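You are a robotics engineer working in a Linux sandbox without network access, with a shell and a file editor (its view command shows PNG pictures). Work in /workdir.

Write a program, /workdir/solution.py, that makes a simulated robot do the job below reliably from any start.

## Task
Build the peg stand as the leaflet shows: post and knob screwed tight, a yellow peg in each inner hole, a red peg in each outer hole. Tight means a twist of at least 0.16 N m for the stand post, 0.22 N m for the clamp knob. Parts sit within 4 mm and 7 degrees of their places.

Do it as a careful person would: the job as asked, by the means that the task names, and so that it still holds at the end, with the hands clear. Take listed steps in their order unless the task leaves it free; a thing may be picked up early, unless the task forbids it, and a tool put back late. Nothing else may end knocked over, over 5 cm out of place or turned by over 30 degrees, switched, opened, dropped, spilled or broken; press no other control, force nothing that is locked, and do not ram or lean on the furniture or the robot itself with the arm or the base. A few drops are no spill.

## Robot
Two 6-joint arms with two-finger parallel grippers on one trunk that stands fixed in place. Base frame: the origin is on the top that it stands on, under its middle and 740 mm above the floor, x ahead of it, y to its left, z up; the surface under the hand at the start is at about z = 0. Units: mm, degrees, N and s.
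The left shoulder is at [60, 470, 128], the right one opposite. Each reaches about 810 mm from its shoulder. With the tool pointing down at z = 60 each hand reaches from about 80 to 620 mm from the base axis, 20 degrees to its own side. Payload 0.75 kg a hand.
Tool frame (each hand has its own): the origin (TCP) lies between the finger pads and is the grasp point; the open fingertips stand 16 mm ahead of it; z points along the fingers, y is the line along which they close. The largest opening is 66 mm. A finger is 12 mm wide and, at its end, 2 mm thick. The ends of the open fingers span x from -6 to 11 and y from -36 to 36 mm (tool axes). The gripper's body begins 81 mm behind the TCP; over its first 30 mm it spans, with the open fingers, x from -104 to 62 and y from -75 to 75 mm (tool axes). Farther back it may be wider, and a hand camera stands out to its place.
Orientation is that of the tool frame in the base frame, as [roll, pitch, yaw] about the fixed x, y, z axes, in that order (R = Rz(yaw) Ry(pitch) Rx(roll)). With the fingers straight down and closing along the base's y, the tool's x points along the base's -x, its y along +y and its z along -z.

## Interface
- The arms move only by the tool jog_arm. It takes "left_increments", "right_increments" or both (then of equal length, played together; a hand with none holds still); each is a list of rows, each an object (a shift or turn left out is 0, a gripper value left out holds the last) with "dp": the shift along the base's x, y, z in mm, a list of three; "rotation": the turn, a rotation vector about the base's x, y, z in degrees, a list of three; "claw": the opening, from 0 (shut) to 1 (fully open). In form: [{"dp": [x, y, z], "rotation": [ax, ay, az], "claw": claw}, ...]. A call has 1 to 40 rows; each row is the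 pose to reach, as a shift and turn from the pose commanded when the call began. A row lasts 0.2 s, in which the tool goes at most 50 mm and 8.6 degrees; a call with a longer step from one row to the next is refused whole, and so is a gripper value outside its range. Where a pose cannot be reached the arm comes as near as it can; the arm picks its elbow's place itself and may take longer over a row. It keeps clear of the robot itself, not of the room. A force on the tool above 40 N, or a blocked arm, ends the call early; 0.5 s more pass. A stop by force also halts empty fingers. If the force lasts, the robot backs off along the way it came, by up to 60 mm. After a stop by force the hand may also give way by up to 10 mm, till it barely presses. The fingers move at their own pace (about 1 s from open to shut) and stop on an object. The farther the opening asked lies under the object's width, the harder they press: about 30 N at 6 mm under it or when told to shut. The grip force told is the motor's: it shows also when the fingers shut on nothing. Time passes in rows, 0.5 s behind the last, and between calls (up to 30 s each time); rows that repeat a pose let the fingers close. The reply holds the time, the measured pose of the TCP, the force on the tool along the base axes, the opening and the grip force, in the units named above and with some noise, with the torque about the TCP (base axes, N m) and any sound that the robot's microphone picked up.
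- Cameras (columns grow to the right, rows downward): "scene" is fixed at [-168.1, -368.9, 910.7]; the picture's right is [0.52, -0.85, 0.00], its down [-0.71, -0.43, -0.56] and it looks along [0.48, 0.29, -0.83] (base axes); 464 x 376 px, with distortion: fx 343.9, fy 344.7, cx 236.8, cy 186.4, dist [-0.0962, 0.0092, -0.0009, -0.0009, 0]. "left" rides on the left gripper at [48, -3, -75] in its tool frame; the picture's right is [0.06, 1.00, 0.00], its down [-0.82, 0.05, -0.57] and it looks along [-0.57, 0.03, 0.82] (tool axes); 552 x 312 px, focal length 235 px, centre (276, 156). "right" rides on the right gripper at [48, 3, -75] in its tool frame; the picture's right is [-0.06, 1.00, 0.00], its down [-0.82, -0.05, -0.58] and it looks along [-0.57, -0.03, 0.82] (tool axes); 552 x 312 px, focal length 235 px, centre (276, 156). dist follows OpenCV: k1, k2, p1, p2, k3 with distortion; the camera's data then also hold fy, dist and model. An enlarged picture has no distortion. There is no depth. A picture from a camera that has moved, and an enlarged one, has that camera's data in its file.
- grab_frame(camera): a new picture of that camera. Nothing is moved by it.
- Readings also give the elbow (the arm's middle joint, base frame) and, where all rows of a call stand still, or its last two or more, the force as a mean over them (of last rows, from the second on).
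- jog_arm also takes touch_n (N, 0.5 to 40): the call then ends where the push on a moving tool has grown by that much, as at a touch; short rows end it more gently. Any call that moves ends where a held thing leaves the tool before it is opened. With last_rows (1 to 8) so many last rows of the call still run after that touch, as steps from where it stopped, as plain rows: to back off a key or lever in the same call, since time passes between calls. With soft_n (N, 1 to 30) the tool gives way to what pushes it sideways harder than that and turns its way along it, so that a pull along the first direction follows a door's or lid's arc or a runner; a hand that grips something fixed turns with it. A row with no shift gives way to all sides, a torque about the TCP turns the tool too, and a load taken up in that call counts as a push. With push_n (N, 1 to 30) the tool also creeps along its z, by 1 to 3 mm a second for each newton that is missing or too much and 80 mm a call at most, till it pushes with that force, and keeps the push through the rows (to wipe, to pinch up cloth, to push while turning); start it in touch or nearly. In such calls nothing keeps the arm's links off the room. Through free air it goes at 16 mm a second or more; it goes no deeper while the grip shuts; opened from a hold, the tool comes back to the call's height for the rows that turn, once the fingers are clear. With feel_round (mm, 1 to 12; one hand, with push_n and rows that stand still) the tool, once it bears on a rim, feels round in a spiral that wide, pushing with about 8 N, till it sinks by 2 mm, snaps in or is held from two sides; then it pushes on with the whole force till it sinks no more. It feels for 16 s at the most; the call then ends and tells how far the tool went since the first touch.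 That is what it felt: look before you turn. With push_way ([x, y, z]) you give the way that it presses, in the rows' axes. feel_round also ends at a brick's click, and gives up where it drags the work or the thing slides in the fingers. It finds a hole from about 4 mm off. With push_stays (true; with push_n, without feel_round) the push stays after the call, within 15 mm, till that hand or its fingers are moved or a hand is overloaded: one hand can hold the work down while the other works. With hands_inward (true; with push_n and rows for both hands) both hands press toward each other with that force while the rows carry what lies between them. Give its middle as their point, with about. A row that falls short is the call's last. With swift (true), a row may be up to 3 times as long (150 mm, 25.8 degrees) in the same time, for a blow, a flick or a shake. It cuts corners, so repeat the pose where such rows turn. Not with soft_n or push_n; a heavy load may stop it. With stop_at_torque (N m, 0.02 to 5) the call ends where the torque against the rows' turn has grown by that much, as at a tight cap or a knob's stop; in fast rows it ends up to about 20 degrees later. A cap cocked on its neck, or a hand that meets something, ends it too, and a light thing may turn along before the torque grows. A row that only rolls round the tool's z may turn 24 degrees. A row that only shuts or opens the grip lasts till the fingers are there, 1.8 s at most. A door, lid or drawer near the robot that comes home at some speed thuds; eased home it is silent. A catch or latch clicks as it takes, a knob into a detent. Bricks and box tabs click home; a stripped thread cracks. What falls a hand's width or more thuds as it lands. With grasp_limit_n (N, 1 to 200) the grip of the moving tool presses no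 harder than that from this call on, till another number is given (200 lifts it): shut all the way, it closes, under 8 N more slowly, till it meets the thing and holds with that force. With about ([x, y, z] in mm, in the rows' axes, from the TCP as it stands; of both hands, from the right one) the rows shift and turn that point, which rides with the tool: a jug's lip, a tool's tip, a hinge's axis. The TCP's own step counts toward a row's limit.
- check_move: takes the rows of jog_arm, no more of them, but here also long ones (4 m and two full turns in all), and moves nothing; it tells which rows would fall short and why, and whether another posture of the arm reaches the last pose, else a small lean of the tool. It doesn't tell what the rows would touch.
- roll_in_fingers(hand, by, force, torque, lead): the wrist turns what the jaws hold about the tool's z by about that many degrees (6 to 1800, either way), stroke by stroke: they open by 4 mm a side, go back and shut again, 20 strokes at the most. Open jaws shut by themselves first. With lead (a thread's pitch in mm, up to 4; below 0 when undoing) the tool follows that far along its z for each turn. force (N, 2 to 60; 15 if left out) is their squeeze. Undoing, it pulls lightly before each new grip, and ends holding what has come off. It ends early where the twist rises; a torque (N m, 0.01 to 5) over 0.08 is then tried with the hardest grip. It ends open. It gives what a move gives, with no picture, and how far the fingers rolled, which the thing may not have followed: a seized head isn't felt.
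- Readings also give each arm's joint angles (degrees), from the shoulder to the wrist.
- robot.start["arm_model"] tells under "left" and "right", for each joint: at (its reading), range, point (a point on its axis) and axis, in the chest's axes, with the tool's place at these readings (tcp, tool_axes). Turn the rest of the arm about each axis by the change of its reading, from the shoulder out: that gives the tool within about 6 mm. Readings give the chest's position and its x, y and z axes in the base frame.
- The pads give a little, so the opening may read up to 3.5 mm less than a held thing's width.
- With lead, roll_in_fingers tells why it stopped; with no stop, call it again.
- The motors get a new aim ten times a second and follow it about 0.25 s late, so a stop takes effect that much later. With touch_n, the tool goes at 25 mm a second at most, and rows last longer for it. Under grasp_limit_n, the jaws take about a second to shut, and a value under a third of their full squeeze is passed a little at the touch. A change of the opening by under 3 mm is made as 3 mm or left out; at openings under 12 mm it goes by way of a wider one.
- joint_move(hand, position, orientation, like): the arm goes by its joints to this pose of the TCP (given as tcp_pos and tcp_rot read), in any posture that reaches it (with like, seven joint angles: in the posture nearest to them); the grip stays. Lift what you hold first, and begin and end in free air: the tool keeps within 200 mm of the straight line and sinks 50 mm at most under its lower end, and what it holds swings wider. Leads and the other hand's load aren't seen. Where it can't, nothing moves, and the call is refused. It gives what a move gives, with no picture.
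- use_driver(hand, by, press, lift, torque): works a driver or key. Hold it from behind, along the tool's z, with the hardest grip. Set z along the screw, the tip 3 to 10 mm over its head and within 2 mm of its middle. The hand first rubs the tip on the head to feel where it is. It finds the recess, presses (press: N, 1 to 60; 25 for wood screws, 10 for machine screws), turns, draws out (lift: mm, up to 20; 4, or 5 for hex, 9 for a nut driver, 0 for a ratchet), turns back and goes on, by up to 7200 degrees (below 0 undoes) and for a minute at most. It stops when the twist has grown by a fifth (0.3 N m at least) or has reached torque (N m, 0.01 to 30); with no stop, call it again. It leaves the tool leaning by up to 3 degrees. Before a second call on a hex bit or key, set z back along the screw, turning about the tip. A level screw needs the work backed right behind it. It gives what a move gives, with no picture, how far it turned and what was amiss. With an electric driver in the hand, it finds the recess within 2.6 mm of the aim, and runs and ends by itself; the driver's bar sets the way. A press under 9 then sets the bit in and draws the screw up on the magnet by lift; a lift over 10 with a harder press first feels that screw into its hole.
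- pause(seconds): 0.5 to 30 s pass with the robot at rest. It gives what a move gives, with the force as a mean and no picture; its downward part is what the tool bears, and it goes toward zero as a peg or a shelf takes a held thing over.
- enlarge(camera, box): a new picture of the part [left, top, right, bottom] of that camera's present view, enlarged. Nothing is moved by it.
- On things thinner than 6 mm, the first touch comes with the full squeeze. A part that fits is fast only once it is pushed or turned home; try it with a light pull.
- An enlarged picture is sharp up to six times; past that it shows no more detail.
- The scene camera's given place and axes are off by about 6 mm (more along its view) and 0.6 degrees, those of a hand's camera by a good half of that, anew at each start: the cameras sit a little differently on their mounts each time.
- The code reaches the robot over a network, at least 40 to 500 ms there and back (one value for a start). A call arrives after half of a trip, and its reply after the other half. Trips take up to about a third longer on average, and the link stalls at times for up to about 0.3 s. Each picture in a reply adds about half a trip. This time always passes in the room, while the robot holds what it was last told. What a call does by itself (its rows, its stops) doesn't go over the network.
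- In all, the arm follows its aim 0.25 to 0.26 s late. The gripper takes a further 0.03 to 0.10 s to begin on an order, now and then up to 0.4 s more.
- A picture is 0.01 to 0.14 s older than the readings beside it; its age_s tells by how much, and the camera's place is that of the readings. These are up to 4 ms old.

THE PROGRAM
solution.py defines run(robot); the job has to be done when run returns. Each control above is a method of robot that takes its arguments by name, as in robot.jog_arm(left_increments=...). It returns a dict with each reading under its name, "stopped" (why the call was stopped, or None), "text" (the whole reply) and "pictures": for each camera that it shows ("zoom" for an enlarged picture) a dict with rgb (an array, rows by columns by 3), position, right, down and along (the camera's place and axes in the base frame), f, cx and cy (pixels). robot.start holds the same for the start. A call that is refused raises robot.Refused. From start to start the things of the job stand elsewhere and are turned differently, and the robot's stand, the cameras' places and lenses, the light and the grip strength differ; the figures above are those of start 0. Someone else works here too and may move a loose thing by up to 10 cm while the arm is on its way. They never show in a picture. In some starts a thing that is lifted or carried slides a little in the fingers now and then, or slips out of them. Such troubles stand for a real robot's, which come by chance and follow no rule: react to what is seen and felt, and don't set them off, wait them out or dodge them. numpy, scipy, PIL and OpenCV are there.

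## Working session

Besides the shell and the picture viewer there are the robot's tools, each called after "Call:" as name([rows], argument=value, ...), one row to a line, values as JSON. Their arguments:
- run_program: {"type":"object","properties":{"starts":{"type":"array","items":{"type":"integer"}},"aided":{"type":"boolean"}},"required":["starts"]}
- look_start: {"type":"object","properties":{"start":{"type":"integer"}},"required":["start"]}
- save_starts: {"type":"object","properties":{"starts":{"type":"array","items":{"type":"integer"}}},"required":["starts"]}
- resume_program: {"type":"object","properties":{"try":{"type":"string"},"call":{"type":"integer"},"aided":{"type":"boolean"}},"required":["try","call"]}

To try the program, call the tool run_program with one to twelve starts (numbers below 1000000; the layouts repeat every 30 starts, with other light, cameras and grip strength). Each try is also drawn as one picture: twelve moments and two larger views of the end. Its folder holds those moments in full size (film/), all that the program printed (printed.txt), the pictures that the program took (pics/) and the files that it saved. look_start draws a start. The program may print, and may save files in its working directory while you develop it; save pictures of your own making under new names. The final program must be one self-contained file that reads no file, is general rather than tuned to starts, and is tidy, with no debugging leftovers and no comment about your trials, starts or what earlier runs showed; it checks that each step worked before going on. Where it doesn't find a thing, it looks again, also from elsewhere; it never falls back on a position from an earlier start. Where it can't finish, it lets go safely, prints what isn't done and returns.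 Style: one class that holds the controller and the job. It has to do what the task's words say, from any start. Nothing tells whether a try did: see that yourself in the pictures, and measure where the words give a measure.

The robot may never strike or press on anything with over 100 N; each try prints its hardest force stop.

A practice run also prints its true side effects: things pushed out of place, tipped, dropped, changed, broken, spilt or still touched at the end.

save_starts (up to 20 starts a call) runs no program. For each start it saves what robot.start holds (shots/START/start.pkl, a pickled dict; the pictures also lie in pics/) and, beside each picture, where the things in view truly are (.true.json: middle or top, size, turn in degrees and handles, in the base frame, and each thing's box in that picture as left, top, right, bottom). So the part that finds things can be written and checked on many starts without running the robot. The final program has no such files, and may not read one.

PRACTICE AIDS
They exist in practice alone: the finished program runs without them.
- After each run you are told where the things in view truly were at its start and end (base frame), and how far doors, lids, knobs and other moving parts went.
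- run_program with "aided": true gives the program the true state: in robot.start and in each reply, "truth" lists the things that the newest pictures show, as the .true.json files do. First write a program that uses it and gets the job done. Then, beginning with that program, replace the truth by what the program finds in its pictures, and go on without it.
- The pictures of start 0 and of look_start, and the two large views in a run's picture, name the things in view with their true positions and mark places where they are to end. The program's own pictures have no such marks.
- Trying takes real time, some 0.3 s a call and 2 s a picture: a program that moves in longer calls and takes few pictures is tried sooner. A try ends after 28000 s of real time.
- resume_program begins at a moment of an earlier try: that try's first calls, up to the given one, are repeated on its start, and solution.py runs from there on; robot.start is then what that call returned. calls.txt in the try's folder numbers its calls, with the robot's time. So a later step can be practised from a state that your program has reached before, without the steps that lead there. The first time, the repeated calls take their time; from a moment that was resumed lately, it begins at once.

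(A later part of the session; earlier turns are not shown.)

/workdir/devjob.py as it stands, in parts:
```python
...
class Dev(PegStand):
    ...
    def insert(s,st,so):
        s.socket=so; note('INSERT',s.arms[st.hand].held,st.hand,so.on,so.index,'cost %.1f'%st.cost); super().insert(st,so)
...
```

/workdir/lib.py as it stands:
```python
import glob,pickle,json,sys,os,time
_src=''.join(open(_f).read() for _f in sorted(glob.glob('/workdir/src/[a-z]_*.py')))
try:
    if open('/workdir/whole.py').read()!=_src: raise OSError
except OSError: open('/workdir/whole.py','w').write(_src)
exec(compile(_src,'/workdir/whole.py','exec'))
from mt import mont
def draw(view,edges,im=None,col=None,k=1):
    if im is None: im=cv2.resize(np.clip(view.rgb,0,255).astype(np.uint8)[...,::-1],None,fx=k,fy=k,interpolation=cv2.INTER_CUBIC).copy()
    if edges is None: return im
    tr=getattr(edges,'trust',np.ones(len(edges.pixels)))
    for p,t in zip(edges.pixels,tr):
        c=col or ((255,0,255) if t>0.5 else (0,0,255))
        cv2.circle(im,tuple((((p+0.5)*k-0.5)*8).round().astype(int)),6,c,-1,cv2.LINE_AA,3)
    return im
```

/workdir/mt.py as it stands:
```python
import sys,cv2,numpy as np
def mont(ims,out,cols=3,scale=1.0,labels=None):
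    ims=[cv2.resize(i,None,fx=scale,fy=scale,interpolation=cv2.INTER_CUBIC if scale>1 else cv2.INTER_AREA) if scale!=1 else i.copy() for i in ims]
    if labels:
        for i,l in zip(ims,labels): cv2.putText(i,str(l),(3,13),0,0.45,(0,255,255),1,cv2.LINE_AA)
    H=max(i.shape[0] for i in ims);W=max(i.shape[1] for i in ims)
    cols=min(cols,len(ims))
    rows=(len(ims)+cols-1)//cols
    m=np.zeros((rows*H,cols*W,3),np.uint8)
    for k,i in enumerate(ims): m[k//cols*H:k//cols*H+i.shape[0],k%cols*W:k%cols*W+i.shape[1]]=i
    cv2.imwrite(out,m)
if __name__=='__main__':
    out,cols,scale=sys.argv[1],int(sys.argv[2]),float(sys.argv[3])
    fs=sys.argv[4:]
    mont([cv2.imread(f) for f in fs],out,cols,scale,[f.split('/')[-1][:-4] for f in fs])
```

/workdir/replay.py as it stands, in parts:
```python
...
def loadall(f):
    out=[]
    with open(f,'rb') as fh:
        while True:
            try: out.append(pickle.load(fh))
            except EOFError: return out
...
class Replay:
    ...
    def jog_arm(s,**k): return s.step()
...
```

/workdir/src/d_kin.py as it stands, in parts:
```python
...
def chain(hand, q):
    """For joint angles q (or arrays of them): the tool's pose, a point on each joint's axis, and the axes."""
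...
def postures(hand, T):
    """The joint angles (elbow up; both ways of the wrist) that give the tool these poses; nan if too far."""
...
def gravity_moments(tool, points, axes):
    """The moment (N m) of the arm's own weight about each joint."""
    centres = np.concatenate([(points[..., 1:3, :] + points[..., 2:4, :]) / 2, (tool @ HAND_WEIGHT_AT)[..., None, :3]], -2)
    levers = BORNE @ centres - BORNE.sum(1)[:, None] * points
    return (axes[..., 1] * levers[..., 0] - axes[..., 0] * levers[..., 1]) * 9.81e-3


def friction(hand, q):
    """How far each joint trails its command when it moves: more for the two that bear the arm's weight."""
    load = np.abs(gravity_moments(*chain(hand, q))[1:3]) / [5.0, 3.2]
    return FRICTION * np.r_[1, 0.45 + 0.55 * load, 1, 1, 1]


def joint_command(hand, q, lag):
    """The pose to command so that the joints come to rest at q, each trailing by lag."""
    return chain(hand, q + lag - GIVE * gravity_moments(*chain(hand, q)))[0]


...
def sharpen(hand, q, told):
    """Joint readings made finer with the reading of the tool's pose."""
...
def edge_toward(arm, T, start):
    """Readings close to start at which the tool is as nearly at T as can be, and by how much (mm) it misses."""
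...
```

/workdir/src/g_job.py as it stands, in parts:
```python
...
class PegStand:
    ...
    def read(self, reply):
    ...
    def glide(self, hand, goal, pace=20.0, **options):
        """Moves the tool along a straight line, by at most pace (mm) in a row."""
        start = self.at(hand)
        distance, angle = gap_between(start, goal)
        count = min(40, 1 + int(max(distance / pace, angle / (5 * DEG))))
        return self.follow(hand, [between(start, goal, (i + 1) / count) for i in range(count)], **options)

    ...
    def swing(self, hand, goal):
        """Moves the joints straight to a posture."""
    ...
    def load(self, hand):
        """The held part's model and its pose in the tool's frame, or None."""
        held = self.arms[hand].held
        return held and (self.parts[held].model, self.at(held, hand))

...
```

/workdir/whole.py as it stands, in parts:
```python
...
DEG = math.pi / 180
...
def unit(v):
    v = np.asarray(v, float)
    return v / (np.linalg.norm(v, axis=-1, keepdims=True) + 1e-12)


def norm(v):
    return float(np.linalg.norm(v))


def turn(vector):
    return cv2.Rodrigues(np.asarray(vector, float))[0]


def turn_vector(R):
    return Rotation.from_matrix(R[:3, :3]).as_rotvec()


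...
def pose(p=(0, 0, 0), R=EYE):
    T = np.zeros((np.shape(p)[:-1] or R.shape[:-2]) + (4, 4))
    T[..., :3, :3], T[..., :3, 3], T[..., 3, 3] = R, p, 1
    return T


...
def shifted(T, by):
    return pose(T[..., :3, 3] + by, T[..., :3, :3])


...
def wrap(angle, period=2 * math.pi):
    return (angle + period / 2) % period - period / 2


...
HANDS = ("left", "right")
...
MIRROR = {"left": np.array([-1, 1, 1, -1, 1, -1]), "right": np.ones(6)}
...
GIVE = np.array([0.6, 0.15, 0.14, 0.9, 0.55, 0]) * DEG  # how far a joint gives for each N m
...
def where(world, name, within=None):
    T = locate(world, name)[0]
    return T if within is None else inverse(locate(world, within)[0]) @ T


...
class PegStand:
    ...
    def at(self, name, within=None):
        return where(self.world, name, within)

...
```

View /workdir/v/m.png

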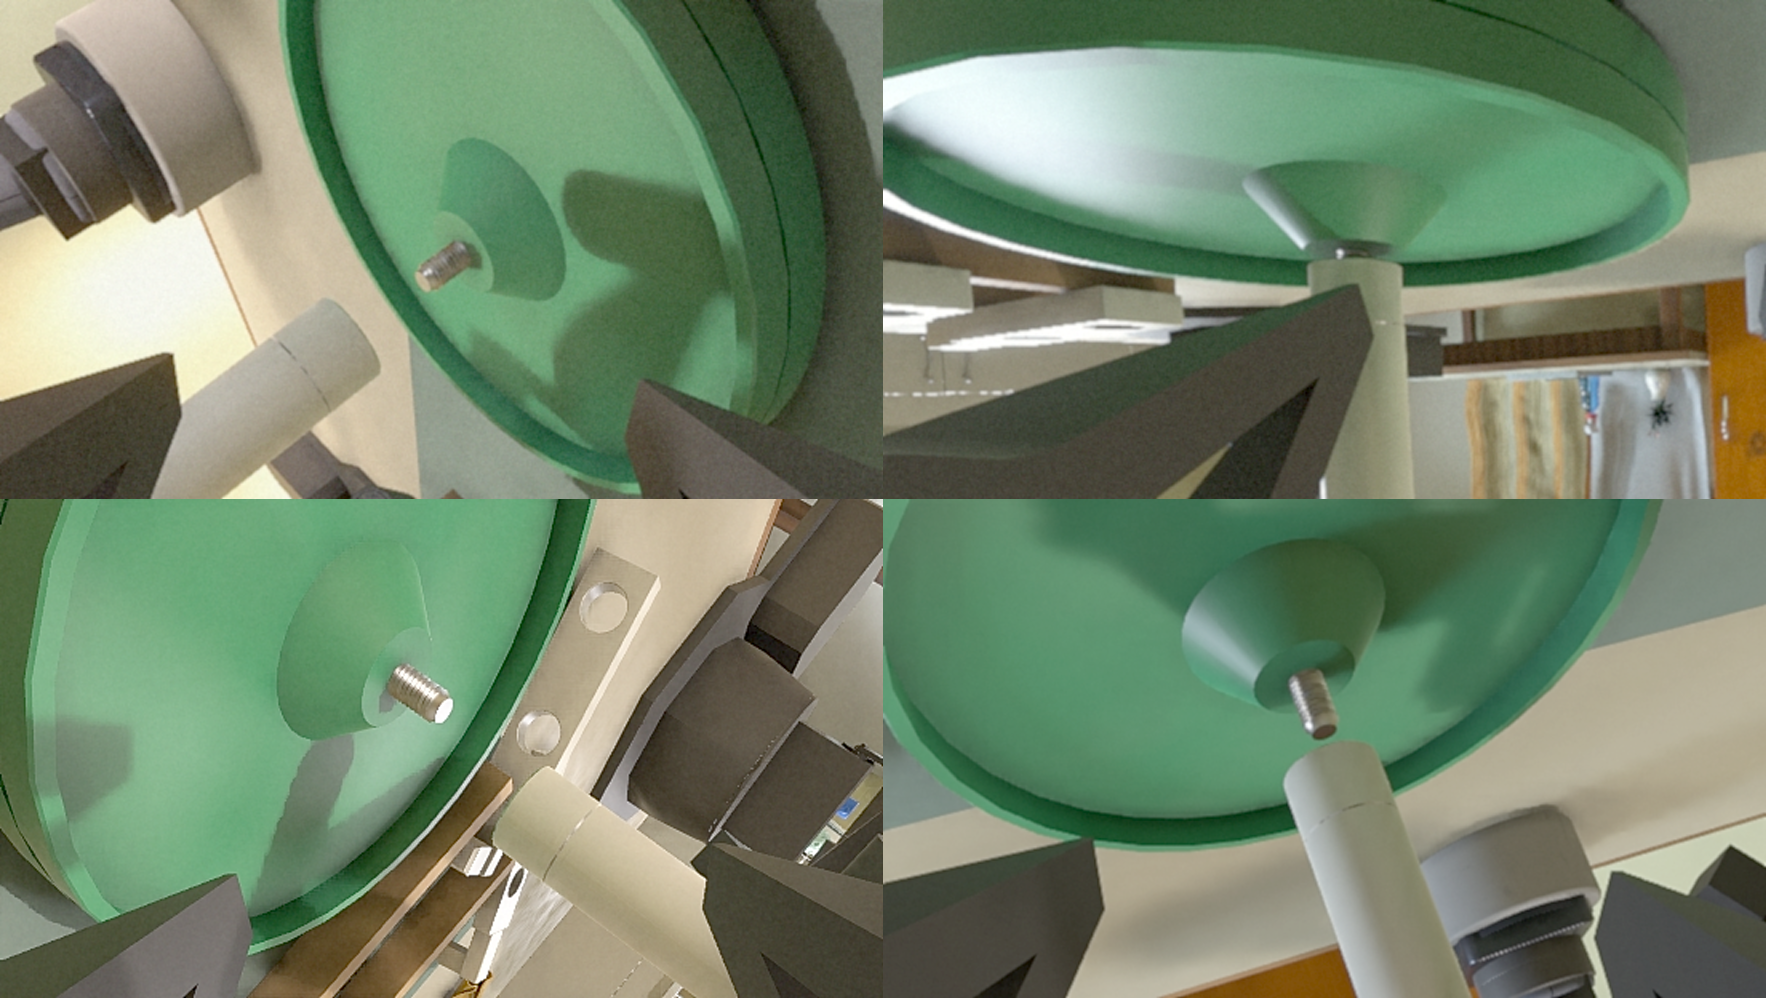

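```bash
cd /workdir && cat > t14.py <<'E'
from replay import *
np.set_printoptions(precision=2,linewidth=220)
runs=sys.argv[1:]
rows=[]
for r in runs:
    L=loadall(f'runs/{r}/leads.pkl')
    for n,h,(q0,lag0,touch,drag),path,push,q1,stopped,held in L:
        if push is not None or stopped: continue
        P=np.vstack([q0,path]); last=P[-1]-P[max(0,len(P)-5)]
        rows.append((r,n,h,touch,last/DEG,(P[-1]-q0)/DEG,(q1-path[-1])/DEG,friction(h,q1)/DEG,held,lag0/DEG,gravity_moments(*chain(h,q1)),len(path),q1))
pickle.dump(rows,open('v/rows.pkl','wb'))
for r in runs:
  for h in HANDS:
    R=[x for x in rows if x[0]==r and x[2]==h]
    if len(R)<12: continue
    out=[]
    for j in range(6):
        d=np.array([x[4][j] for x in R]); e=np.array([x[6][j] for x in R]); m=np.abs(d)>0.1
        A=np.c_[np.sign(d[m]),np.ones(m.sum())]; c=np.linalg.lstsq(A,e[m],rcond=None)[0]
        out.append('%5.2f %5.2f %4.2f>%4.2f'%(c[0],c[1],np.sqrt(np.mean(e[m]**2)),np.std(e[m]-A@c)))
    print(r[-2:],h[0],len(R),' | '.join(out))
E
python t14.py $(ls runs | grep ^027); python - <<'E'
import pickle,numpy as np
np.set_printoptions(precision=2,linewidth=220,suppress=True,floatmode='fixed',sign=' ')
for x in pickle.load(open('/workdir/v/rows.pkl','rb')):
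    if x[0]=='027_start61' and 78<=x[1]<=93 or x[0]=='027_start61' and 119<=x[1]<=123: print(x[1],x[11],'d',x[5],'err',x[6],'lag0',x[9])
E
```

```text
61 l 25  0.07  0.00 0.25>0.24 | -0.17 -0.08 0.49>0.46 | -0.43  0.31 1.79>1.71 |  0.10 -0.03 0.16>0.13 | -0.28 -0.30 1.36>1.29 |  0.05  0.03 0.37>0.37
61 r 29  0.05 -0.02 0.25>0.24 |  0.04  0.04 0.22>0.21 |  0.09 -0.06 0.38>0.36 |  0.23 -0.01 0.35>0.25 |  0.13  0.06 0.36>0.34 |  0.08  0.02 0.32>0.31
64 l 48  0.08  0.02 0.25>0.23 | -0.05  0.04 0.32>0.32 | -0.16 -0.02 0.35>0.32 |  0.09  0.00 0.36>0.35 |  0.01 -0.01 0.32>0.32 |  0.07 -0.03 0.32>0.31
64 r 32 -0.01 -0.02 0.12>0.12 |  0.01 -0.03 0.25>0.25 |  0.11  0.00 0.36>0.35 |  0.06  0.00 0.33>0.32 | -0.07 -0.01 0.27>0.26 |  0.09 -0.03 0.38>0.36
68 l 17  0.05 -0.02 0.15>0.14 | -0.10 -0.04 0.29>0.27 | -0.25  0.04 0.40>0.31 |  0.13  0.02 0.26>0.23 | -0.09 -0.05 0.35>0.33 |  0.13 -0.03 0.28>0.25
72 l 51  0.09 -0.03 0.31>0.30 | -0.17 -0.14 0.64>0.60 | -0.43  0.42 1.97>1.87 |  0.15  0.01 0.35>0.32 | -0.21 -0.25 1.39>1.35 | -0.04 -0.04 0.23>0.23
72 r 13  0.05 -0.05 0.19>0.18 | -0.09  0.09 0.24>0.20 |  0.04 -0.02 0.39>0.39 |  0.13  0.06 0.24>0.20 |  0.07  0.02 0.24>0.23 |  0.22  0.08 0.41>0.35
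73 l 12  0.17  0.05 0.32>0.26 | -0.10  0.05 0.28>0.25 | -0.15 -0.12 0.33>0.26 | -0.01 -0.02 0.15>0.15 | -0.02  0.02 0.28>0.28 |  0.12 -0.03 0.34>0.32
77 l 24  0.05 -0.03 0.22>0.22 | -0.03  0.07 0.25>0.24 |  0.03 -0.08 0.25>0.24 |  0.03 -0.01 0.27>0.27 | -0.03  0.10 0.23>0.21 |  0.13  0.02 0.36>0.34
77 r 47  0.10 -0.02 0.20>0.17 | -0.11  0.08 0.25>0.22 | -0.18 -0.06 0.39>0.35 |  0.16  0.00 0.37>0.33 | -0.01 -0.01 0.35>0.35 |  0.12 -0.02 0.35>0.33
82 l 31 -0.02 -0.02 0.20>0.19 | -0.07  0.01 0.23>0.22 |  0.04  0.00 0.40>0.40 |  0.04 -0.02 0.16>0.15 |  0.05 -0.00 0.27>0.26 |  0.05  0.00 0.29>0.29
78 2 d [-0.07  1.05  0.14 -0.18 -0.89 -0.63] err [-0.11  0.21 -0.05 -0.36 -0.56  0.11] lag0 [ 0.32  0.59 -0.40  0.15 -0.10 -0.36]
81 20 d [ -7.62   5.25 -19.84  11.42   8.25  87.22] err [ 0.17 -0.23  0.79 -0.14 -0.21  0.78] lag0 [-0.34  0.65 -0.45  0.02 -0.02  0.19]
83 2 d [-0.13  0.56 -1.16 -0.09  2.88  1.61] err [-0.35 -0.13  0.08 -0.50  0.25  0.52] lag0 [-0.25  0.65  0.45 -0.18 -0.12 -0.36]
84 1 d [ 0.35  0.13 -0.07  0.52 -0.29 -0.57] err [ 0.31 -0.05  0.02  0.58 -0.13 -0.47] lag0 [-0.36  0.65 -0.46 -0.18  0.12  0.36]
85 1 d [-0.32  0.02 -0.00 -0.64  0.16  0.55] err [-0.09  0.02  0.06 -0.08 -0.25 -0.22] lag0 [ 0.36  0.66 -0.46  0.18 -0.12 -0.36]
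86 1 d [ 0.14 -0.03 -0.08  0.24  0.30  0.08] err [-0.01 -0.01  0.03  0.23  0.27  0.19] lag0 [-0.36  0.22 -0.10 -0.18  0.12  0.36]
87 1 d [ 0.01  0.02 -0.08 -0.21 -0.19 -0.17] err [-0.02  0.00 -0.09 -0.74 -0.21  0.46] lag0 [ 0.36 -0.27 -0.46  0.18  0.12  0.17]
89 2 d [-0.02  0.48  0.28  0.60 -0.59 -0.51] err [ 0.05  0.07  0.05  0.59  0.19 -0.16] lag0 [ 0.06  0.18 -0.36 -0.18 -0.12 -0.36]
90 1 d [-0.02 -0.04 -0.08 -0.48 -0.22  0.06] err [-0.00 -0.02 -0.22 -0.29  0.13  0.03] lag0 [-0.17  0.66  0.45  0.18 -0.12 -0.36]
91 1 d [-0.04  0.01  0.23  0.17 -0.13  0.06] err [ 0.05  0.07 -0.06  0.10 -0.66  0.25] lag0 [-0.11 -0.39 -0.23 -0.18 -0.12  0.33]
92 1 d [-0.00 -0.05  0.07  0.07  0.60 -0.36] err [ 0.00  0.02  0.08  0.08  0.47 -0.23] lag0 [-0.27  0.03  0.45  0.08 -0.12  0.36]
93 1 d [-0.06 -0.00 -0.14 -0.27 -0.40  0.34] err [ 0.08 -0.02 -0.17  0.45  0.24 -0.13] lag0 [-0.01 -0.61  0.37  0.10  0.12 -0.36]
119 2 d [-0.12 -2.56 10.61  0.35 -6.96  0.01] err [-0.07  0.38 -0.17  0.12  0.06  0.22] lag0 [-0.36  0.65 -0.47  0.18  0.12  0.36]
121 1 d [ 0.10 -1.52  6.03 -0.10 -4.97  0.07] err [ 0.00  0.19 -0.24 -0.28  0.45  0.14] lag0 [-0.29 -0.65  0.48  0.18 -0.12 -0.15]
122 1 d [-0.10 -0.08 -0.02  0.26 -0.28 -0.22] err [ 0.12 -0.39  0.55  0.10 -0.65  0.22] lag0 [ 0.36 -0.65  0.48 -0.18 -0.12  0.22]
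123 1 d [-0.11  0.32 -0.43 -0.10  0.53 -0.21] err [-0.32 -0.11 -0.33  0.13 -0.10 -0.11] lag0 [-0.36 -0.64  0.48  0.18 -0.12 -0.36]
```

```bash
cd /workdir && cat > t15.py <<'E'
from replay import *
np.set_printoptions(precision=2,linewidth=220,floatmode='fixed',sign=' ')
def track(r):
    C=loadall(f'runs/{r}/calls.pkl'); cmd={}; qs={}; out=[]; qc_prev={}
    for n,name,k,rep in C:
        for h in HANDS:
            told=pose(rep[h+'_tcp_pos'],Rotation.from_euler('xyz',rep[h+'_tcp_rot'],degrees=True).as_matrix())
            q=sharpen(h,np.delete(rep[h+'_joint angles'],2)*DEG*MIRROR[h],told); q0=qs.get(h); qs[h]=q; rows=0
            if name=='joint_move' and k['hand']==h: cmd[h]=pose(k['position'],Rotation.from_euler('xyz',k['orientation'],degrees=True).as_matrix()); path=None
            elif h+'_increments' in k and h in cmd:
                R=k[h+'_increments']; rows=len(R)
                if 'dp' not in R[-1]: continue
                path=[pose(cmd[h][:3,3]+x['dp'],turn(np.array(x['rotation'])*DEG)@cmd[h][:3,:3]) for x in R]; cmd[h]=path[-1]
            else: continue
            if rep['stopped']: cmd.pop(h); continue
            ik=lambda T:min(postures(h,T),key=lambda p:norm(wrap(p-q)))
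            qc=q+wrap(ik(cmd[h])-q); prev=qc_prev.get(h,qc); qc_prev[h]=qc
            if q0 is None: continue
            last=qc-(q+wrap(ik(path[-2])-q)) if rows>1 else qc-prev
            g=gravity_moments(*chain(h,q))
            out.append(Record(r=r,n=n,h=h,rows=rows,moved=(q-q0)/DEG,dc=(qc-prev)/DEG,last=last/DEG,lag=(qc-q+GIVE*g)/DEG,g=g,q=q,f=friction(h,q)/DEG))
    return out
if __name__=='__main__':
    A=[]
    for r in sys.argv[1:]:
        push={(x[0]) for x in loadall(f'runs/{r}/leads.pkl') if x[4] is not None}
        A+=[x for x in track(r) if x.n not in push]
    pickle.dump(A,open('v/A.pkl','wb'))
    for x in A:
        if x.r=='027_start61' and (78<=x.n<=93 or 119<=x.n<=123): print(x.n,x.h[0],x.rows,'dcmd',x.dc,'moved',x.moved,'lag',x.lag)
E
python t15.py $(ls runs | grep ^027); python - <<'E'
import sys; sys.path.insert(0,'/workdir')
from lib import *
A=pickle.load(open('/workdir/v/A.pkl','rb'))
im=np.full((900,1800,3),255,np.uint8)
for j in range(6):
    ox,oy=300+600*(j%3),225+450*(j//3)
    cv2.line(im,(ox-290,oy),(ox+290,oy),(200,)*3); cv2.line(im,(ox,oy-215),(ox,oy+215),(200,)*3)
    for v in (-1,-.5,.5,1): cv2.line(im,(ox-290,int(oy-v*170)),(ox+290,int(oy-v*170)),(235,)*3)
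    for x in A:
        c=(255,0,0) if x.rows==0 else (0,0,255) if x.rows==1 else (0,160,0) if x.rows<4 else (0,0,0)
        cv2.circle(im,(int(ox+45*np.arcsinh(x.moved[j]/.2)),int(oy-170*np.clip(x.lag[j],-1.25,1.25))),2,c,-1)
    cv2.putText(im,'j%d'%(j+1),(ox-280,oy-190),0,.7,(0,0,0))
cv2.imwrite('/workdir/v/m.png',im)
E
```

```text
78 r 2 dcmd [-0.75  1.10  1.01 -0.52 -0.90 -0.62] moved [-0.18  1.26  0.09 -0.54 -1.44 -0.52] lag [-0.31  0.48  0.34 -0.00  0.06 -0.24]
83 r 2 dcmd [-0.24  0.56 -2.07 -0.08  3.12  2.31] moved [-0.48  0.43 -1.08 -0.59  3.13  2.13] lag [-0.07  0.62 -0.64  0.40  0.03 -0.06]
84 r 1 dcmd [ 1.06  0.14 -0.08  0.86 -0.53 -1.27] moved [ 0.66  0.09 -0.05  1.10 -0.42 -1.04] lag [ 0.33  0.67 -0.67  0.16 -0.09 -0.30]
85 r 1 dcmd [-1.04 -0.39  0.42 -0.99  0.40  1.26] moved [-0.41  0.04  0.06 -0.71 -0.09  0.33] lag [-0.30  0.24 -0.32 -0.12  0.40  0.64]
86 r 1 dcmd [ 0.86 -0.52 -0.45  0.60  0.29  0.08] moved [ 0.14 -0.04 -0.06  0.47  0.57  0.27] lag [ 0.43 -0.25 -0.70  0.01  0.13  0.44]
87 r 1 dcmd [-0.31  0.46 -0.08 -0.58 -0.42 -0.70] moved [-0.01  0.02 -0.17 -0.96 -0.40  0.28] lag [ 0.12  0.19 -0.61  0.38  0.10 -0.54]
89 r 2 dcmd [-0.20  0.95  1.10  0.96 -0.59 -0.51] moved [ 0.03  0.56  0.33  1.19 -0.40 -0.67] lag [-0.11  0.59  0.16  0.16 -0.09 -0.37]
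90 r 1 dcmd [ 0.04 -1.09 -1.01 -0.84 -0.21  0.78] moved [-0.02 -0.06 -0.30 -0.77 -0.09  0.09] lag [-0.05 -0.44 -0.55  0.09 -0.21  0.32]
91 r 1 dcmd [-0.14  0.49  0.94  0.53 -0.13  0.09] moved [ 0.01  0.08  0.18  0.27 -0.79  0.31] lag [-0.20 -0.03  0.21  0.36  0.44  0.10]
92 r 1 dcmd [ 0.27 -0.68  0.07  0.18  0.84 -1.09] moved [ 0.00 -0.04  0.15  0.15  1.07 -0.59] lag [ 0.07 -0.67  0.13  0.39  0.21 -0.41]
93 r 1 dcmd [-0.41  0.59 -0.97 -0.55 -0.63  1.06] moved [ 0.02 -0.02 -0.31  0.19 -0.15  0.21] lag [-0.36 -0.05 -0.53 -0.34 -0.27  0.45]
```

View /workdir/v/m.png

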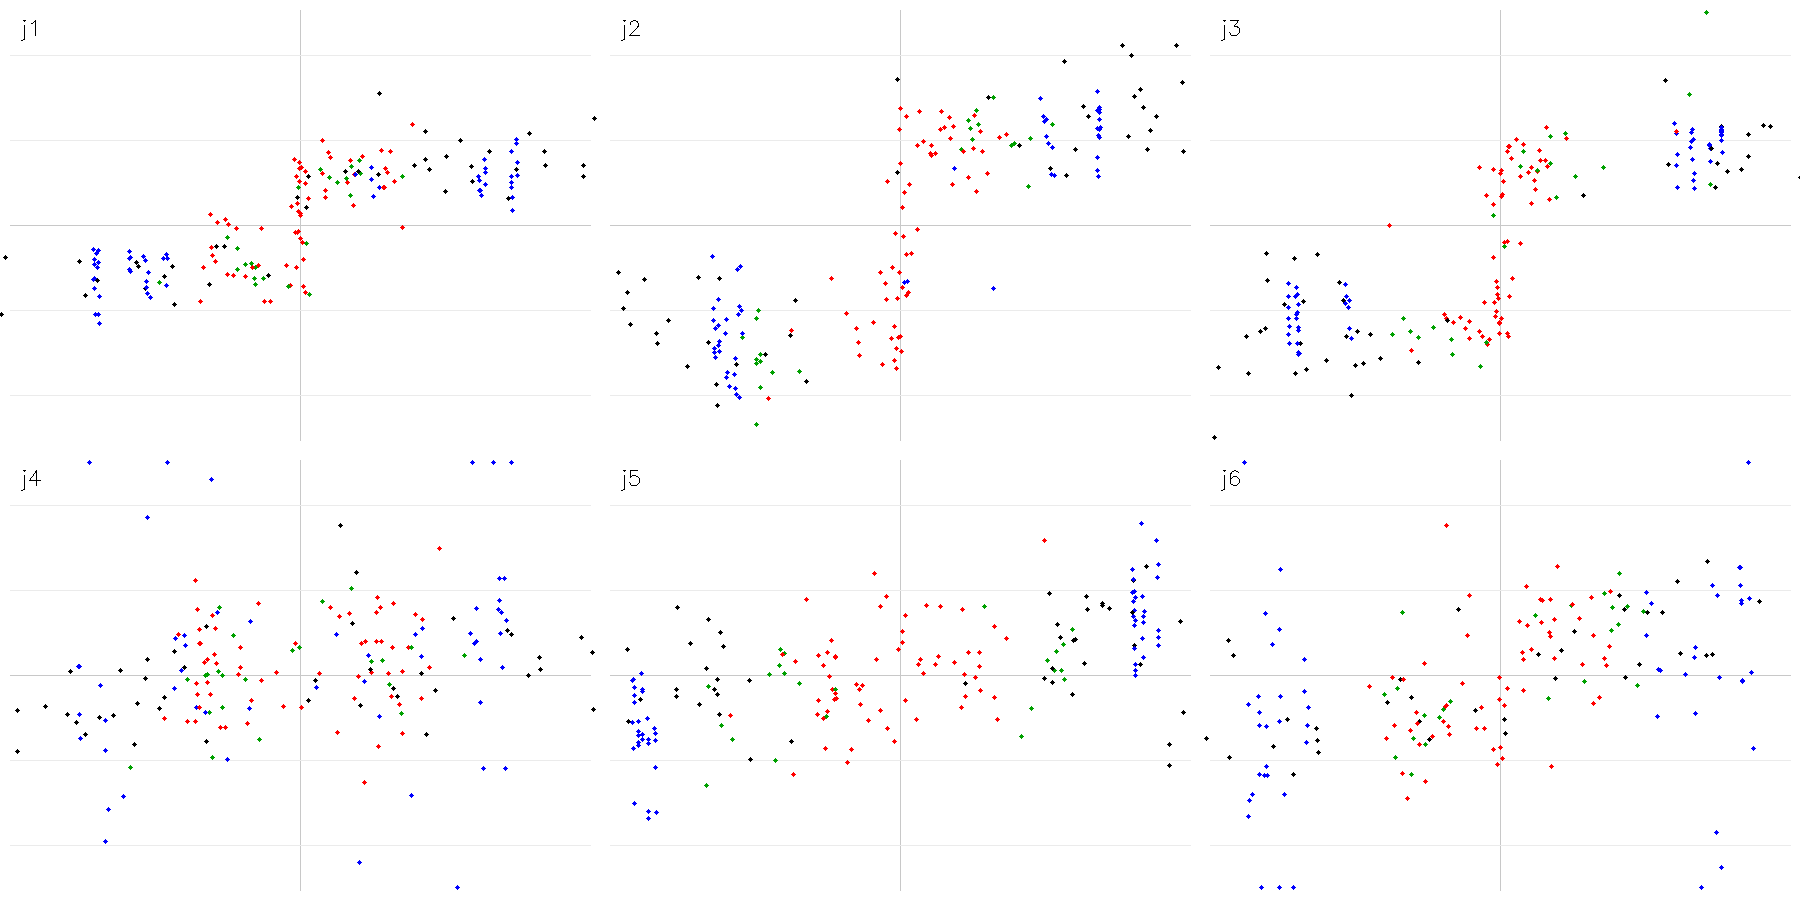

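```bash
cd /workdir && cat > t16.py <<'E'
from replay import *
np.set_printoptions(precision=2,linewidth=220,floatmode='fixed',sign=' ')
C=loadall('runs/027_start61/calls.pkl')
for n,name,k,rep in C:
    if 83<=n<=93:
        h='left'; told=pose(rep[h+'_tcp_pos'],Rotation.from_euler('xyz',rep[h+'_tcp_rot'],degrees=True).as_matrix()); q=np.delete(rep[h+'_joint angles'],2)*DEG*MIRROR[h]
        print(n,rep[h+'_tcp_pos'],rep[h+'_tcp_rot'],rep[h+'_joint angles'],(sharpen(h,q,told)-q)/DEG)
for n,name,k,rep in C:
    if 83<=n<=93:
        h='right'; told=pose(rep[h+'_tcp_pos'],Rotation.from_euler('xyz',rep[h+'_tcp_rot'],degrees=True).as_matrix()); q=np.delete(rep[h+'_joint angles'],2)*DEG*MIRROR[h]
        print(n,rep[h+'_tcp_pos'],rep[h+'_tcp_rot'],rep[h+'_joint angles'],(sharpen(h,q,told)-q)/DEG,chain(h,q)[0][:3,3]-told[:3,3])
E
python t16.py
```

```text
83 [331.5, 84.2, 125.2] [147.2, 37.7, -28.1] [39.4, 40.5, 0.0, 61.0, 40.8, 104.9, -156.0] [ 0.04 -0.03 -0.00 -0.02  0.03 -0.04]
84 [331.5, 84.2, 125.2] [147.2, 37.7, -28.1] [39.4, 40.5, 0.0, 61.0, 40.8, 104.9, -156.0] [ 0.04 -0.03 -0.00 -0.02  0.03 -0.04]
85 [331.5, 84.2, 125.2] [147.2, 37.7, -28.1] [39.4, 40.5, 0.0, 61.0, 40.8, 104.9, -156.0] [ 0.04 -0.03 -0.00 -0.02  0.03 -0.04]
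86 [331.5, 84.2, 125.2] [147.2, 37.7, -28.1] [39.4, 40.5, 0.0, 61.0, 40.8, 104.9, -156.0] [ 0.04 -0.03 -0.00 -0.02  0.03 -0.04]
87 [331.5, 84.2, 125.2] [147.2, 37.7, -28.1] [39.4, 40.5, 0.0, 61.0, 40.8, 104.9, -156.0] [ 0.04 -0.03 -0.00 -0.02  0.03 -0.04]
89 [331.5, 84.2, 125.2] [147.2, 37.7, -28.1] [39.4, 40.5, 0.0, 61.0, 40.8, 104.9, -156.0] [ 0.04 -0.03 -0.00 -0.02  0.03 -0.04]
90 [331.5, 84.2, 125.2] [147.2, 37.7, -28.1] [39.4, 40.5, 0.0, 61.0, 40.8, 104.9, -156.0] [ 0.04 -0.03 -0.00 -0.02  0.03 -0.04]
91 [331.5, 84.2, 125.2] [147.2, 37.7, -28.1] [39.4, 40.5, 0.0, 61.0, 40.8, 104.9, -156.0] [ 0.04 -0.03 -0.00 -0.02  0.03 -0.04]
92 [331.5, 84.2, 125.2] [147.2, 37.7, -28.1] [39.4, 40.5, 0.0, 61.0, 40.8, 104.9, -156.0] [ 0.04 -0.03 -0.00 -0.02  0.03 -0.04]
93 [331.5, 84.2, 125.2] [147.2, 37.7, -28.1] [39.4, 40.5, 0.0, 61.0, 40.8, 104.9, -156.0] [ 0.04 -0.03 -0.00 -0.02  0.03 -0.04]
83 [258.7, 68.4, 164.5] [-62.4, 87.3, 8.7] [69.0, 22.9, 0.0, 114.6, -2.8, -48.8, -0.6] [ 0.02 -0.00 -0.01  0.02  0.01  0.04] [ 0.07 -0.09 -0.09]
84 [255.3, 70.0, 165.5] [-58.3, 86.8, 12.6] [69.7, 23.0, 0.0, 114.6, -1.7, -49.2, -1.6] [-0.02 -0.02 -0.06  0.02 -0.01  0.01] [-0.40 -0.19 -0.62]
85 [257.4, 68.9, 164.9] [-59.6, 86.7, 11.5] [69.3, 23.0, 0.0, 114.6, -2.4, -49.3, -1.3] [-0.04  0.02  0.00  0.00 -0.00  0.04] [-0.49  0.14  0.28]
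86 [257.3, 69.0, 163.7] [-61.5, 87.4, 9.4] [69.4, 23.0, 0.0, 114.5, -1.9, -48.7, -1.0] [-0.00 -0.01  0.04 -0.03 -0.04  0.01] [ 0.11  0.34  0.13]
87 [255.2, 70.6, 166.0] [-56.4, 86.8, 15.1] [69.4, 23.0, 0.0, 114.4, -2.9, -49.1, -0.7] [-0.01  0.01 -0.03  0.01 -0.03 -0.01] [-0.19 -0.08 -0.15]
89 [257.5, 68.7, 159.7] [-62.6, 87.2, 8.1] [69.4, 23.6, 0.0, 114.7, -1.7, -49.5, -1.4] [ 0.02 -0.04 -0.00  0.00 -0.03  0.02] [ 0.19  0.04 -0.49]
90 [256.1, 70.4, 162.6] [-59.5, 86.6, 11.7] [69.4, 23.5, 0.0, 114.4, -2.5, -49.6, -1.3] [-0.00  0.00  0.00  0.03 -0.02  0.01] [-0.05  0.04  0.01]
91 [256.4, 69.6, 163.4] [-47.5, 86.7, 23.6] [69.4, 23.6, 0.0, 114.6, -2.2, -50.4, -1.0] [ 0.01 -0.02 -0.02 -0.01 -0.01  0.02] [ 0.06 -0.13 -0.38]
92 [256.5, 68.8, 159.0] [-69.5, 86.9, 1.4] [69.4, 23.6, 0.0, 114.7, -2.1, -49.3, -1.6] [ 0.01 -0.06  0.03  0.04 -0.04  0.03] [ 0.21  0.30 -0.51]
93 [257.3, 70.0, 161.9] [-59.1, 87.0, 11.7] [69.4, 23.5, 0.0, 114.4, -1.9, -49.5, -1.4] [ 0.03  0.02  0.01  0.03  0.01  0.04] [ 0.27 -0.07  0.40]
```

```bash
cd /workdir && cat > t16.py <<'E'
from replay import *
np.set_printoptions(precision=2,linewidth=220,floatmode='fixed',sign=' ')
for r in ['027_start61','027_start64']:
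  C=loadall(f'runs/{r}/calls.pkl'); prev=None; k0=0
  for n,name,k,rep in C:
    for h in HANDS:
        R=k.get(h+'_increments')
        if R and 'dp' not in R[-1] and k0<9:
            k0+=1; print(n,h[0],np.array(rep[h+'_tcp_pos'])-prev[h+'_tcp_pos'],np.delete(np.array(rep[h+'_joint angles'])-prev[h+'_joint angles'],2))
    prev=rep
A=pickle.load(open('v/A.pkl','rb'))
S=[x for x in A if (np.abs(x.moved[:3])>0.15).all() and (np.sign(x.last[:3])==np.sign(x.moved[:3])).all() and 0<x.rows<8 and abs(x.q[4])>.5]
V=[]
for x in S:
    e=(x.lag-np.sign(x.moved)*x.f*[.85,1,1,.3,.6,.8])*DEG; T,p,a=chain(x.h,x.q)
    V.append(np.r_[np.cross(a,T[:3,3]-p).T@e,a.T@e/DEG, np.cross(a,p[3]-p)[:3].T@e[:3]])
V=np.array(V); print(len(V),'tcp pos, rot, wrist pos sd',V.std(0))
E
python t16.py
```

```text
28 l [ 0.10  0.20 -0.20] [ 0.00 -0.10  0.00  0.00 -0.10  0.00]
31 l [ 0.60 -0.70 -0.40] [ 0.00  0.20 -0.30 -0.20  0.00  0.00]
38 l [-0.40  0.40  2.00] [-0.10 -0.20 -0.20  0.20 -0.10  0.40]
41 l [ 0.20 -0.20 -0.50] [ 0.00  0.30 -0.60 -0.10  0.30 -0.10]
57 r [-0.40 -0.10  0.80] [-0.20 -0.20  0.00  0.00  0.00 -0.10]
64 r [-0.40 -0.20 -0.40] [ 0.00 -0.20  0.50  0.00 -0.50  0.20]
75 l [-0.70  0.30 -0.20] [ 0.00 -0.20  0.20 -0.10 -0.10  0.00]
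80 l [ 0.00  0.00  0.00] [ 0.00  0.00  0.00  0.00  0.00  0.00]
96 r [-0.10  0.00 -1.60] [ 0.00  0.30  0.10  0.10 -0.40  0.10]
28 l [-0.10  0.20  0.10] [-0.10 -0.10  0.00 -0.10 -0.10 -0.10]
31 l [ 0.40 -0.50 -0.40] [ 0.00  0.10 -0.20 -0.10  0.00  0.00]
42 l [-0.60 -0.70  2.00] [ 0.10 -0.10 -0.30  0.00  0.40  0.00]
45 r [-0.20 -0.10 -0.30] [ 0.00  0.00  0.10 -0.10  0.00  0.00]
51 r [-0.30  0.20 -0.50] [ 0.10  0.00  0.10  0.00 -0.20  0.20]
61 l [ 0.00 -0.10  0.00] [ 0.00  0.00  0.00  0.00  0.00  0.00]
73 r [ 0.60 -1.00  0.50] [-0.20  0.00  0.10 -0.20 -0.30  0.00]
76 l [ 0.00  0.00  0.00] [ 0.00  0.00  0.00  0.00  0.00  0.00]
79 l [ 0.30 -0.30 -0.30] [ 0.00  0.00  0.00  0.00 -0.20 -0.10]
38 tcp pos, rot, wrist pos sd [ 0.75  0.60  1.16  0.23  0.18  0.15  0.58  0.72  0.80]
```

```bash
cd /workdir && cat > solution.py <<'E'
import sys; sys.path.insert(0,'/workdir')
from lib import *
def run(robot):
    j=PegStand(robot); h='right'; a=j.arms[h]; out=[]
    j.swing(h,np.array([20,0,100,0,-45,0])*DEG); j.swing(h,np.array([45,10,105,0,-45,0])*DEG)
    def rec(tag,r): j.read(r); out.append((tag,a.q/DEG,a.told.copy(),r['time_s']))
    def jog(tag,dps,**k): rec(tag,robot.jog_arm(right_increments=[{'dp':list(map(float,d))} for d in dps],**k))
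    for i in range(3): rec('pause',robot.pause(seconds=1))
    for i in range(8): jog('zero',[0*Z])
    v=np.array([-4,4,-6.])
    for name,n,hold in (('one',1,0),('six',6,0),('hold',3,4)):
        for i in range(8):
            for s in (1,-1):
                jog(name+str(s),[s*v*min(1,(k+1)/n) for k in range(n+hold)])
                if i>=4: rec(name+str(s)+'p',robot.pause(seconds=1))
    for i in range(14): jog('creep',[unit(v)*0.4])
    for i in range(14): jog('back',[-unit(v)*0.4])
    pickle.dump(out,open('out.pkl','wb'))
E
```

```text
(no output)
```

Call:
run_program(starts=[60], aided=true)

```text
start 60: the program ran to its end; ended at 189 s after 115 calls; force stops 0; side effects: none; picture: runs/028_start60/film.png
truly, at the start (base frame, mm): weighted foot middle [201.0, -35.0, 28.0], turned 25.0 degrees; arm hub middle [485.0, -194.0, 25.0], turned 166.0 degrees; peg arm middle [205.0, 163.0, 10.0], turned -53.0 degrees; yellow hanging peg middle [211.0, -197.0, 46.0], turned -96.0 degrees; red hanging peg middle [200.0, -296.0, 46.0], turned -96.0 degrees; peg arm middle [311.0, 236.0, 27.0], turned -96.0 degrees; yellow hanging peg middle [270.0, -254.0, 46.0], turned -96.0 degrees; red hanging peg middle [206.0, -246.0, 46.0], turned -96.0 degrees; peg arm middle [370.0, 230.0, 27.0], turned -96.0 degrees; yellow hanging peg middle [259.0, -353.0, 46.0], turned -96.0 degrees; red hanging peg middle [276.0, -204.0, 46.0], turned -96.0 degrees; peg arm middle [431.0, 296.0, 17.0], turned 85.0 degrees; yellow hanging peg middle [194.0, -346.0, 46.0], turned -96.0 degrees; red hanging peg middle [265.0, -303.0, 46.0], turned -96.0 degrees; stand post middle [412.0, -165.0, 22.0], turned -158.0 degrees; clamp knob middle [381.0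, -296.0, 18.0], turned -96.0 degrees
truly, at the end (base frame, mm): weighted foot middle [201.0, -35.0, 28.0], turned 25.0 degrees; arm hub middle [485.0, -194.0, 25.0], turned 166.0 degrees; peg arm middle [205.0, 163.0, 10.0], turned -53.0 degrees; yellow hanging peg middle [211.0, -197.0, 46.0], turned -96.0 degrees; red hanging peg middle [200.0, -296.0, 46.0], turned -96.0 degrees; peg arm middle [311.0, 236.0, 27.0], turned -96.0 degrees; yellow hanging peg middle [270.0, -254.0, 46.0], turned -96.0 degrees; red hanging peg middle [206.0, -246.0, 46.0], turned -96.0 degrees; peg arm middle [370.0, 230.0, 27.0], turned -96.0 degrees; yellow hanging peg middle [259.0, -353.0, 46.0], turned -96.0 degrees; red hanging peg middle [276.0, -204.0, 46.0], turned -96.0 degrees; peg arm middle [431.0, 296.0, 17.0], turned 85.0 degrees; yellow hanging peg middle [194.0, -346.0, 46.0], turned -96.0 degrees; red hanging peg middle [265.0, -303.0, 46.0], turned -96.0 degrees; stand post middle [412.0, -165.0, 22.0], turned -158.0 degrees; clamp knob middle [381.0, -296.0, 18.0], turned -96.0 degrees
```

```bash
cd /workdir && python - <<'E'
from lib import *
np.set_printoptions(precision=2,linewidth=220,floatmode='fixed',sign=' ',suppress=True)
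O=pickle.load(open(sorted(glob.glob('runs/*/out.pkl'))[-1],'rb')); q0,T0=O[2][1:3]
for t,q,T,_ in O:
    if t in('pause','zero','creep','back') : print(t,q-q0,T[:3,3]-T0[:3,3])
for tag in sorted({o[0] for o in O}-{'pause','zero','creep','back'}):
    Q=np.array([o[1]-q0 for o in O if o[0]==tag]); P=np.array([o[2][:3,3]-T0[:3,3] for o in O if o[0]==tag])
    print(tag,Q.mean(0),'sd',Q.std(0),P.mean(0),'sd',P.std(0))
print('pause change',np.abs([b[1]-a[1] for a,b in zip(O,O[1:]) if b[0].endswith('1p')]).mean(0))
E
```

```text
pause [ 0.00  0.00  0.00  0.00  0.00  0.00] [ 0.00  0.00  0.00]
pause [ 0.00  0.00  0.00  0.00  0.00  0.00] [ 0.00  0.00  0.00]
pause [ 0.00  0.00  0.00  0.00  0.00  0.00] [ 0.00  0.00  0.00]
zero [ 0.00  0.00  0.00  0.00  0.00  0.00] [ 0.00  0.00  0.00]
zero [ 0.00  0.00  0.00  0.00  0.00  0.00] [ 0.00  0.00  0.00]
zero [ 0.00  0.00  0.00  0.00  0.00  0.00] [ 0.00  0.00  0.00]
zero [ 0.00  0.00  0.00  0.00  0.00  0.00] [ 0.00  0.00  0.00]
zero [ 0.00  0.00  0.00  0.00  0.00  0.00] [ 0.00  0.00  0.00]
zero [ 0.00  0.00  0.00  0.00  0.00  0.00] [ 0.00  0.00  0.00]
zero [ 0.00  0.00  0.00  0.00  0.00  0.00] [ 0.00  0.00  0.00]
zero [ 0.00  0.00  0.00  0.00  0.00  0.00] [ 0.00  0.00  0.00]
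creep [ 0.44  0.64  0.73 -0.01 -0.40  0.01] [ -2.30   3.70 -10.90]
creep [ 0.44  0.64  0.73 -0.01 -0.40  0.01] [ -2.30   3.70 -10.90]
creep [ 0.44  0.64  0.73 -0.01 -0.40  0.01] [ -2.30   3.70 -10.90]
creep [ 0.44  0.64  0.73 -0.01 -0.40  0.01] [ -2.30   3.70 -10.90]
creep [ 0.45  0.67  0.73  0.10 -0.46 -0.01] [ -2.20   3.70 -10.90]
creep [ 0.44  0.66  0.74  0.10 -0.47 -0.01] [ -2.20   3.60 -10.90]
creep [ 0.44  0.66  0.74  0.10 -0.47 -0.01] [ -2.20   3.60 -10.90]
creep [ 0.44  0.66  0.74  0.10 -0.47 -0.01] [ -2.20   3.60 -10.90]
creep [ 0.44  0.66  0.72  0.22 -0.50  0.00] [ -2.00   3.40 -10.70]
creep [ 0.46  0.66  0.70  0.40 -0.48 -0.01] [ -1.70   3.30 -10.50]
creep [ 0.46  0.66  0.70  0.38 -0.48  0.01] [ -1.70   3.30 -10.50]
creep [ 0.46  0.68  0.70  0.40 -0.69 -0.01] [ -1.80   3.20 -10.00]
creep [ 0.46  0.68  0.70  0.40 -0.69 -0.01] [ -1.80   3.20 -10.00]
creep [ 0.47  0.67  0.71  0.49 -0.79 -0.00] [-1.80  2.90 -9.70]
back [ 0.47  0.67  0.71  0.49 -0.79 -0.00] [-1.80  2.90 -9.70]
back [ 0.47  0.67  0.71  0.49 -0.79 -0.00] [-1.80  2.90 -9.70]
back [ 0.46  0.67  0.72  0.49 -0.79 -0.00] [-1.80  2.80 -9.80]
back [ 0.46  0.67  0.72  0.49 -0.79 -0.00] [-1.80  2.80 -9.80]
back [ 0.46  0.67  0.72  0.49 -0.79 -0.00] [-1.80  2.80 -9.80]
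back [ 0.46  0.66  0.73  0.28 -0.76 -0.02] [-2.20  3.20 -9.80]
back [ 0.46  0.66  0.73  0.25 -0.76 -0.01] [-2.20  3.20 -9.80]
back [ 0.46  0.66  0.73  0.25 -0.76 -0.01] [-2.20  3.20 -9.80]
back [ 0.45  0.66  0.72  0.20 -0.66 -0.02] [ -2.20   3.40 -10.10]
back [ 0.45  0.66  0.72  0.20 -0.66 -0.02] [ -2.20   3.40 -10.10]
back [ 0.45  0.63  0.74  0.08 -0.56 -0.03] [ -2.50   3.50 -10.30]
back [ 0.44  0.63  0.75  0.02 -0.56 -0.01] [ -2.50   3.50 -10.30]
back [ 0.37  0.64  0.75 -0.09 -0.46  0.09] [ -2.20   3.40 -10.70]
back [ 0.37  0.64  0.75 -0.09 -0.46  0.09] [ -2.20   3.40 -10.70]
hold-1 [ 0.39  0.64  0.73 -0.07 -0.34  0.07] sd [ 0.04  0.01  0.01  0.05  0.05  0.05] [ -2.05   3.61 -11.06] sd [ 0.19  0.25  0.21]
hold-1p [ 0.42  0.64  0.72 -0.04 -0.34  0.04] sd [ 0.03  0.01  0.00  0.04  0.06  0.04] [ -2.20   3.75 -11.02] sd [ 0.12  0.21  0.24]
hold1 [ 0.46  0.67  0.72  0.75 -1.14 -0.25] sd [ 0.04  0.01  0.02  0.04  0.08  0.04] [-1.58  2.06 -8.64] sd [ 0.20  0.22  0.23]
hold1p [ 0.48  0.67  0.72  0.77 -1.10 -0.27] sd [ 0.02  0.01  0.02  0.04  0.07  0.04] [-1.65  2.25 -8.78] sd [ 0.17  0.18  0.19]
one-1 [ 0.42  0.58  0.55 -0.02 -0.33  0.03] sd [ 0.07  0.07  0.07  0.10  0.09  0.09] [-2.18  3.74 -9.04] sd [ 0.40  0.34  0.86]
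one-1p [ 0.40  0.62  0.58 -0.01 -0.32  0.03] sd [ 0.07  0.02  0.09  0.09  0.11  0.07] [-2.03  3.72 -9.80] sd [ 0.22  0.48  0.37]
one1 [ 0.48  0.60  0.53  0.71 -1.04 -0.23] sd [ 0.07  0.08  0.07  0.10  0.10  0.10] [-1.73  2.32 -6.75] sd [ 0.55  0.30  0.87]
one1p [ 0.50  0.65  0.56  0.74 -1.11 -0.22] sd [ 0.04  0.01  0.09  0.12  0.11  0.10] [-1.80  2.45 -7.22] sd [ 0.37  0.21  0.51]
six-1 [ 0.43  0.64  0.72 -0.03 -0.37  0.02] sd [ 0.04  0.01  0.01  0.06  0.05  0.06] [ -2.25   3.77 -10.90] sd [ 0.23  0.23  0.20]
six-1p [ 0.42  0.64  0.73 -0.00 -0.39  0.00] sd [ 0.02  0.01  0.01  0.01  0.06  0.01] [ -2.25   3.70 -10.90] sd [ 0.11  0.12  0.21]
six1 [ 0.46  0.65  0.72  0.75 -1.12 -0.25] sd [ 0.07  0.01  0.02  0.07  0.04  0.06] [-1.73  2.06 -8.49] sd [ 0.35  0.36  0.13]
six1p [ 0.49  0.65  0.73  0.80 -1.16 -0.26] sd [ 0.03  0.01  0.01  0.06  0.01  0.05] [-1.88  2.15 -8.50] sd [ 0.15  0.17  0.12]
pause change [ 0.01  0.01  0.00  0.02  0.03  0.01]
```

```bash
cd /workdir && cat > solution.py <<'E'
import sys; sys.path.insert(0,'/workdir')
from lib import *
class J(PegStand):
    exact=False
    def read(s,r):
        keep={h:a.touching for h,a in s.arms.items()}
        if s.exact:
            for a in s.arms.values(): a.touching=True
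        super().read(r)
        for h,a in s.arms.items(): a.touching=keep[h]
        return r
    def fine(s,h,goal,rows,hold,wrist):
        a=s.arms[h]; q,_=edge_toward(a,goal,a.q); d=q-a.q
        start=joint_command(h,a.q,a.lag); R=[]; f=friction(h,q)*[1,1,1,*wrist]
        lag=np.where(np.abs(d)>0.05*DEG,np.sign(d)*f,a.lag.clip(-.6*f,.6*f))
        for i in range(rows+hold):
            k=min(1,(i+1)/rows); T=joint_command(h,a.q+k*d,a.lag+k*(lag-a.lag))
            R.append({"dp":(T[:3,3]-start[:3,3]).tolist(),"rotation":(turn_vector(T@inverse(start))/DEG).tolist()})
        a.lag=lag+d; s.read(s.robot.jog_arm(**{h+'_increments':R}))
def run(robot):
    j=J(robot); h='right'; a=j.arms[h]; out=[]; rng=np.random.default_rng(1)
    for q in ([45,10,105,0,-45,0],[50,5,80,20,70,20]):
        j.exact=False; j.swing(h,np.array(q)*DEG); T0=j.at(h)
        for name,exact,rows,hold,wrist in (('now',0,0,0,0),('slow',0,6,0,(1,1,1)),('exact1',1,1,0,(1,1,1)),('exact6',1,6,0,(1,1,1)),('exact3h',1,3,2,(1,1,1))):
            j.exact=False; j.glide(h,shifted(T0,[15,15,15])); j.glide(h,T0,5); j.exact=exact
            for i in range(16):
                goal=shifted(T0,rng.uniform(-1.5,1.5,3)); q0=a.q.copy(); qg=edge_toward(a,goal,a.q)[0]
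                j.fine(h,goal,rows,hold,wrist) if rows else j.glide(h,goal)
                out.append((q[0],name,j.at(h)[:3,3]-goal[:3,3],(qg-q0)/DEG,(a.q-qg)/DEG,a.lag/DEG))
    pickle.dump(out,open('out.pkl','wb'))
E
```

```text
(no output)
```

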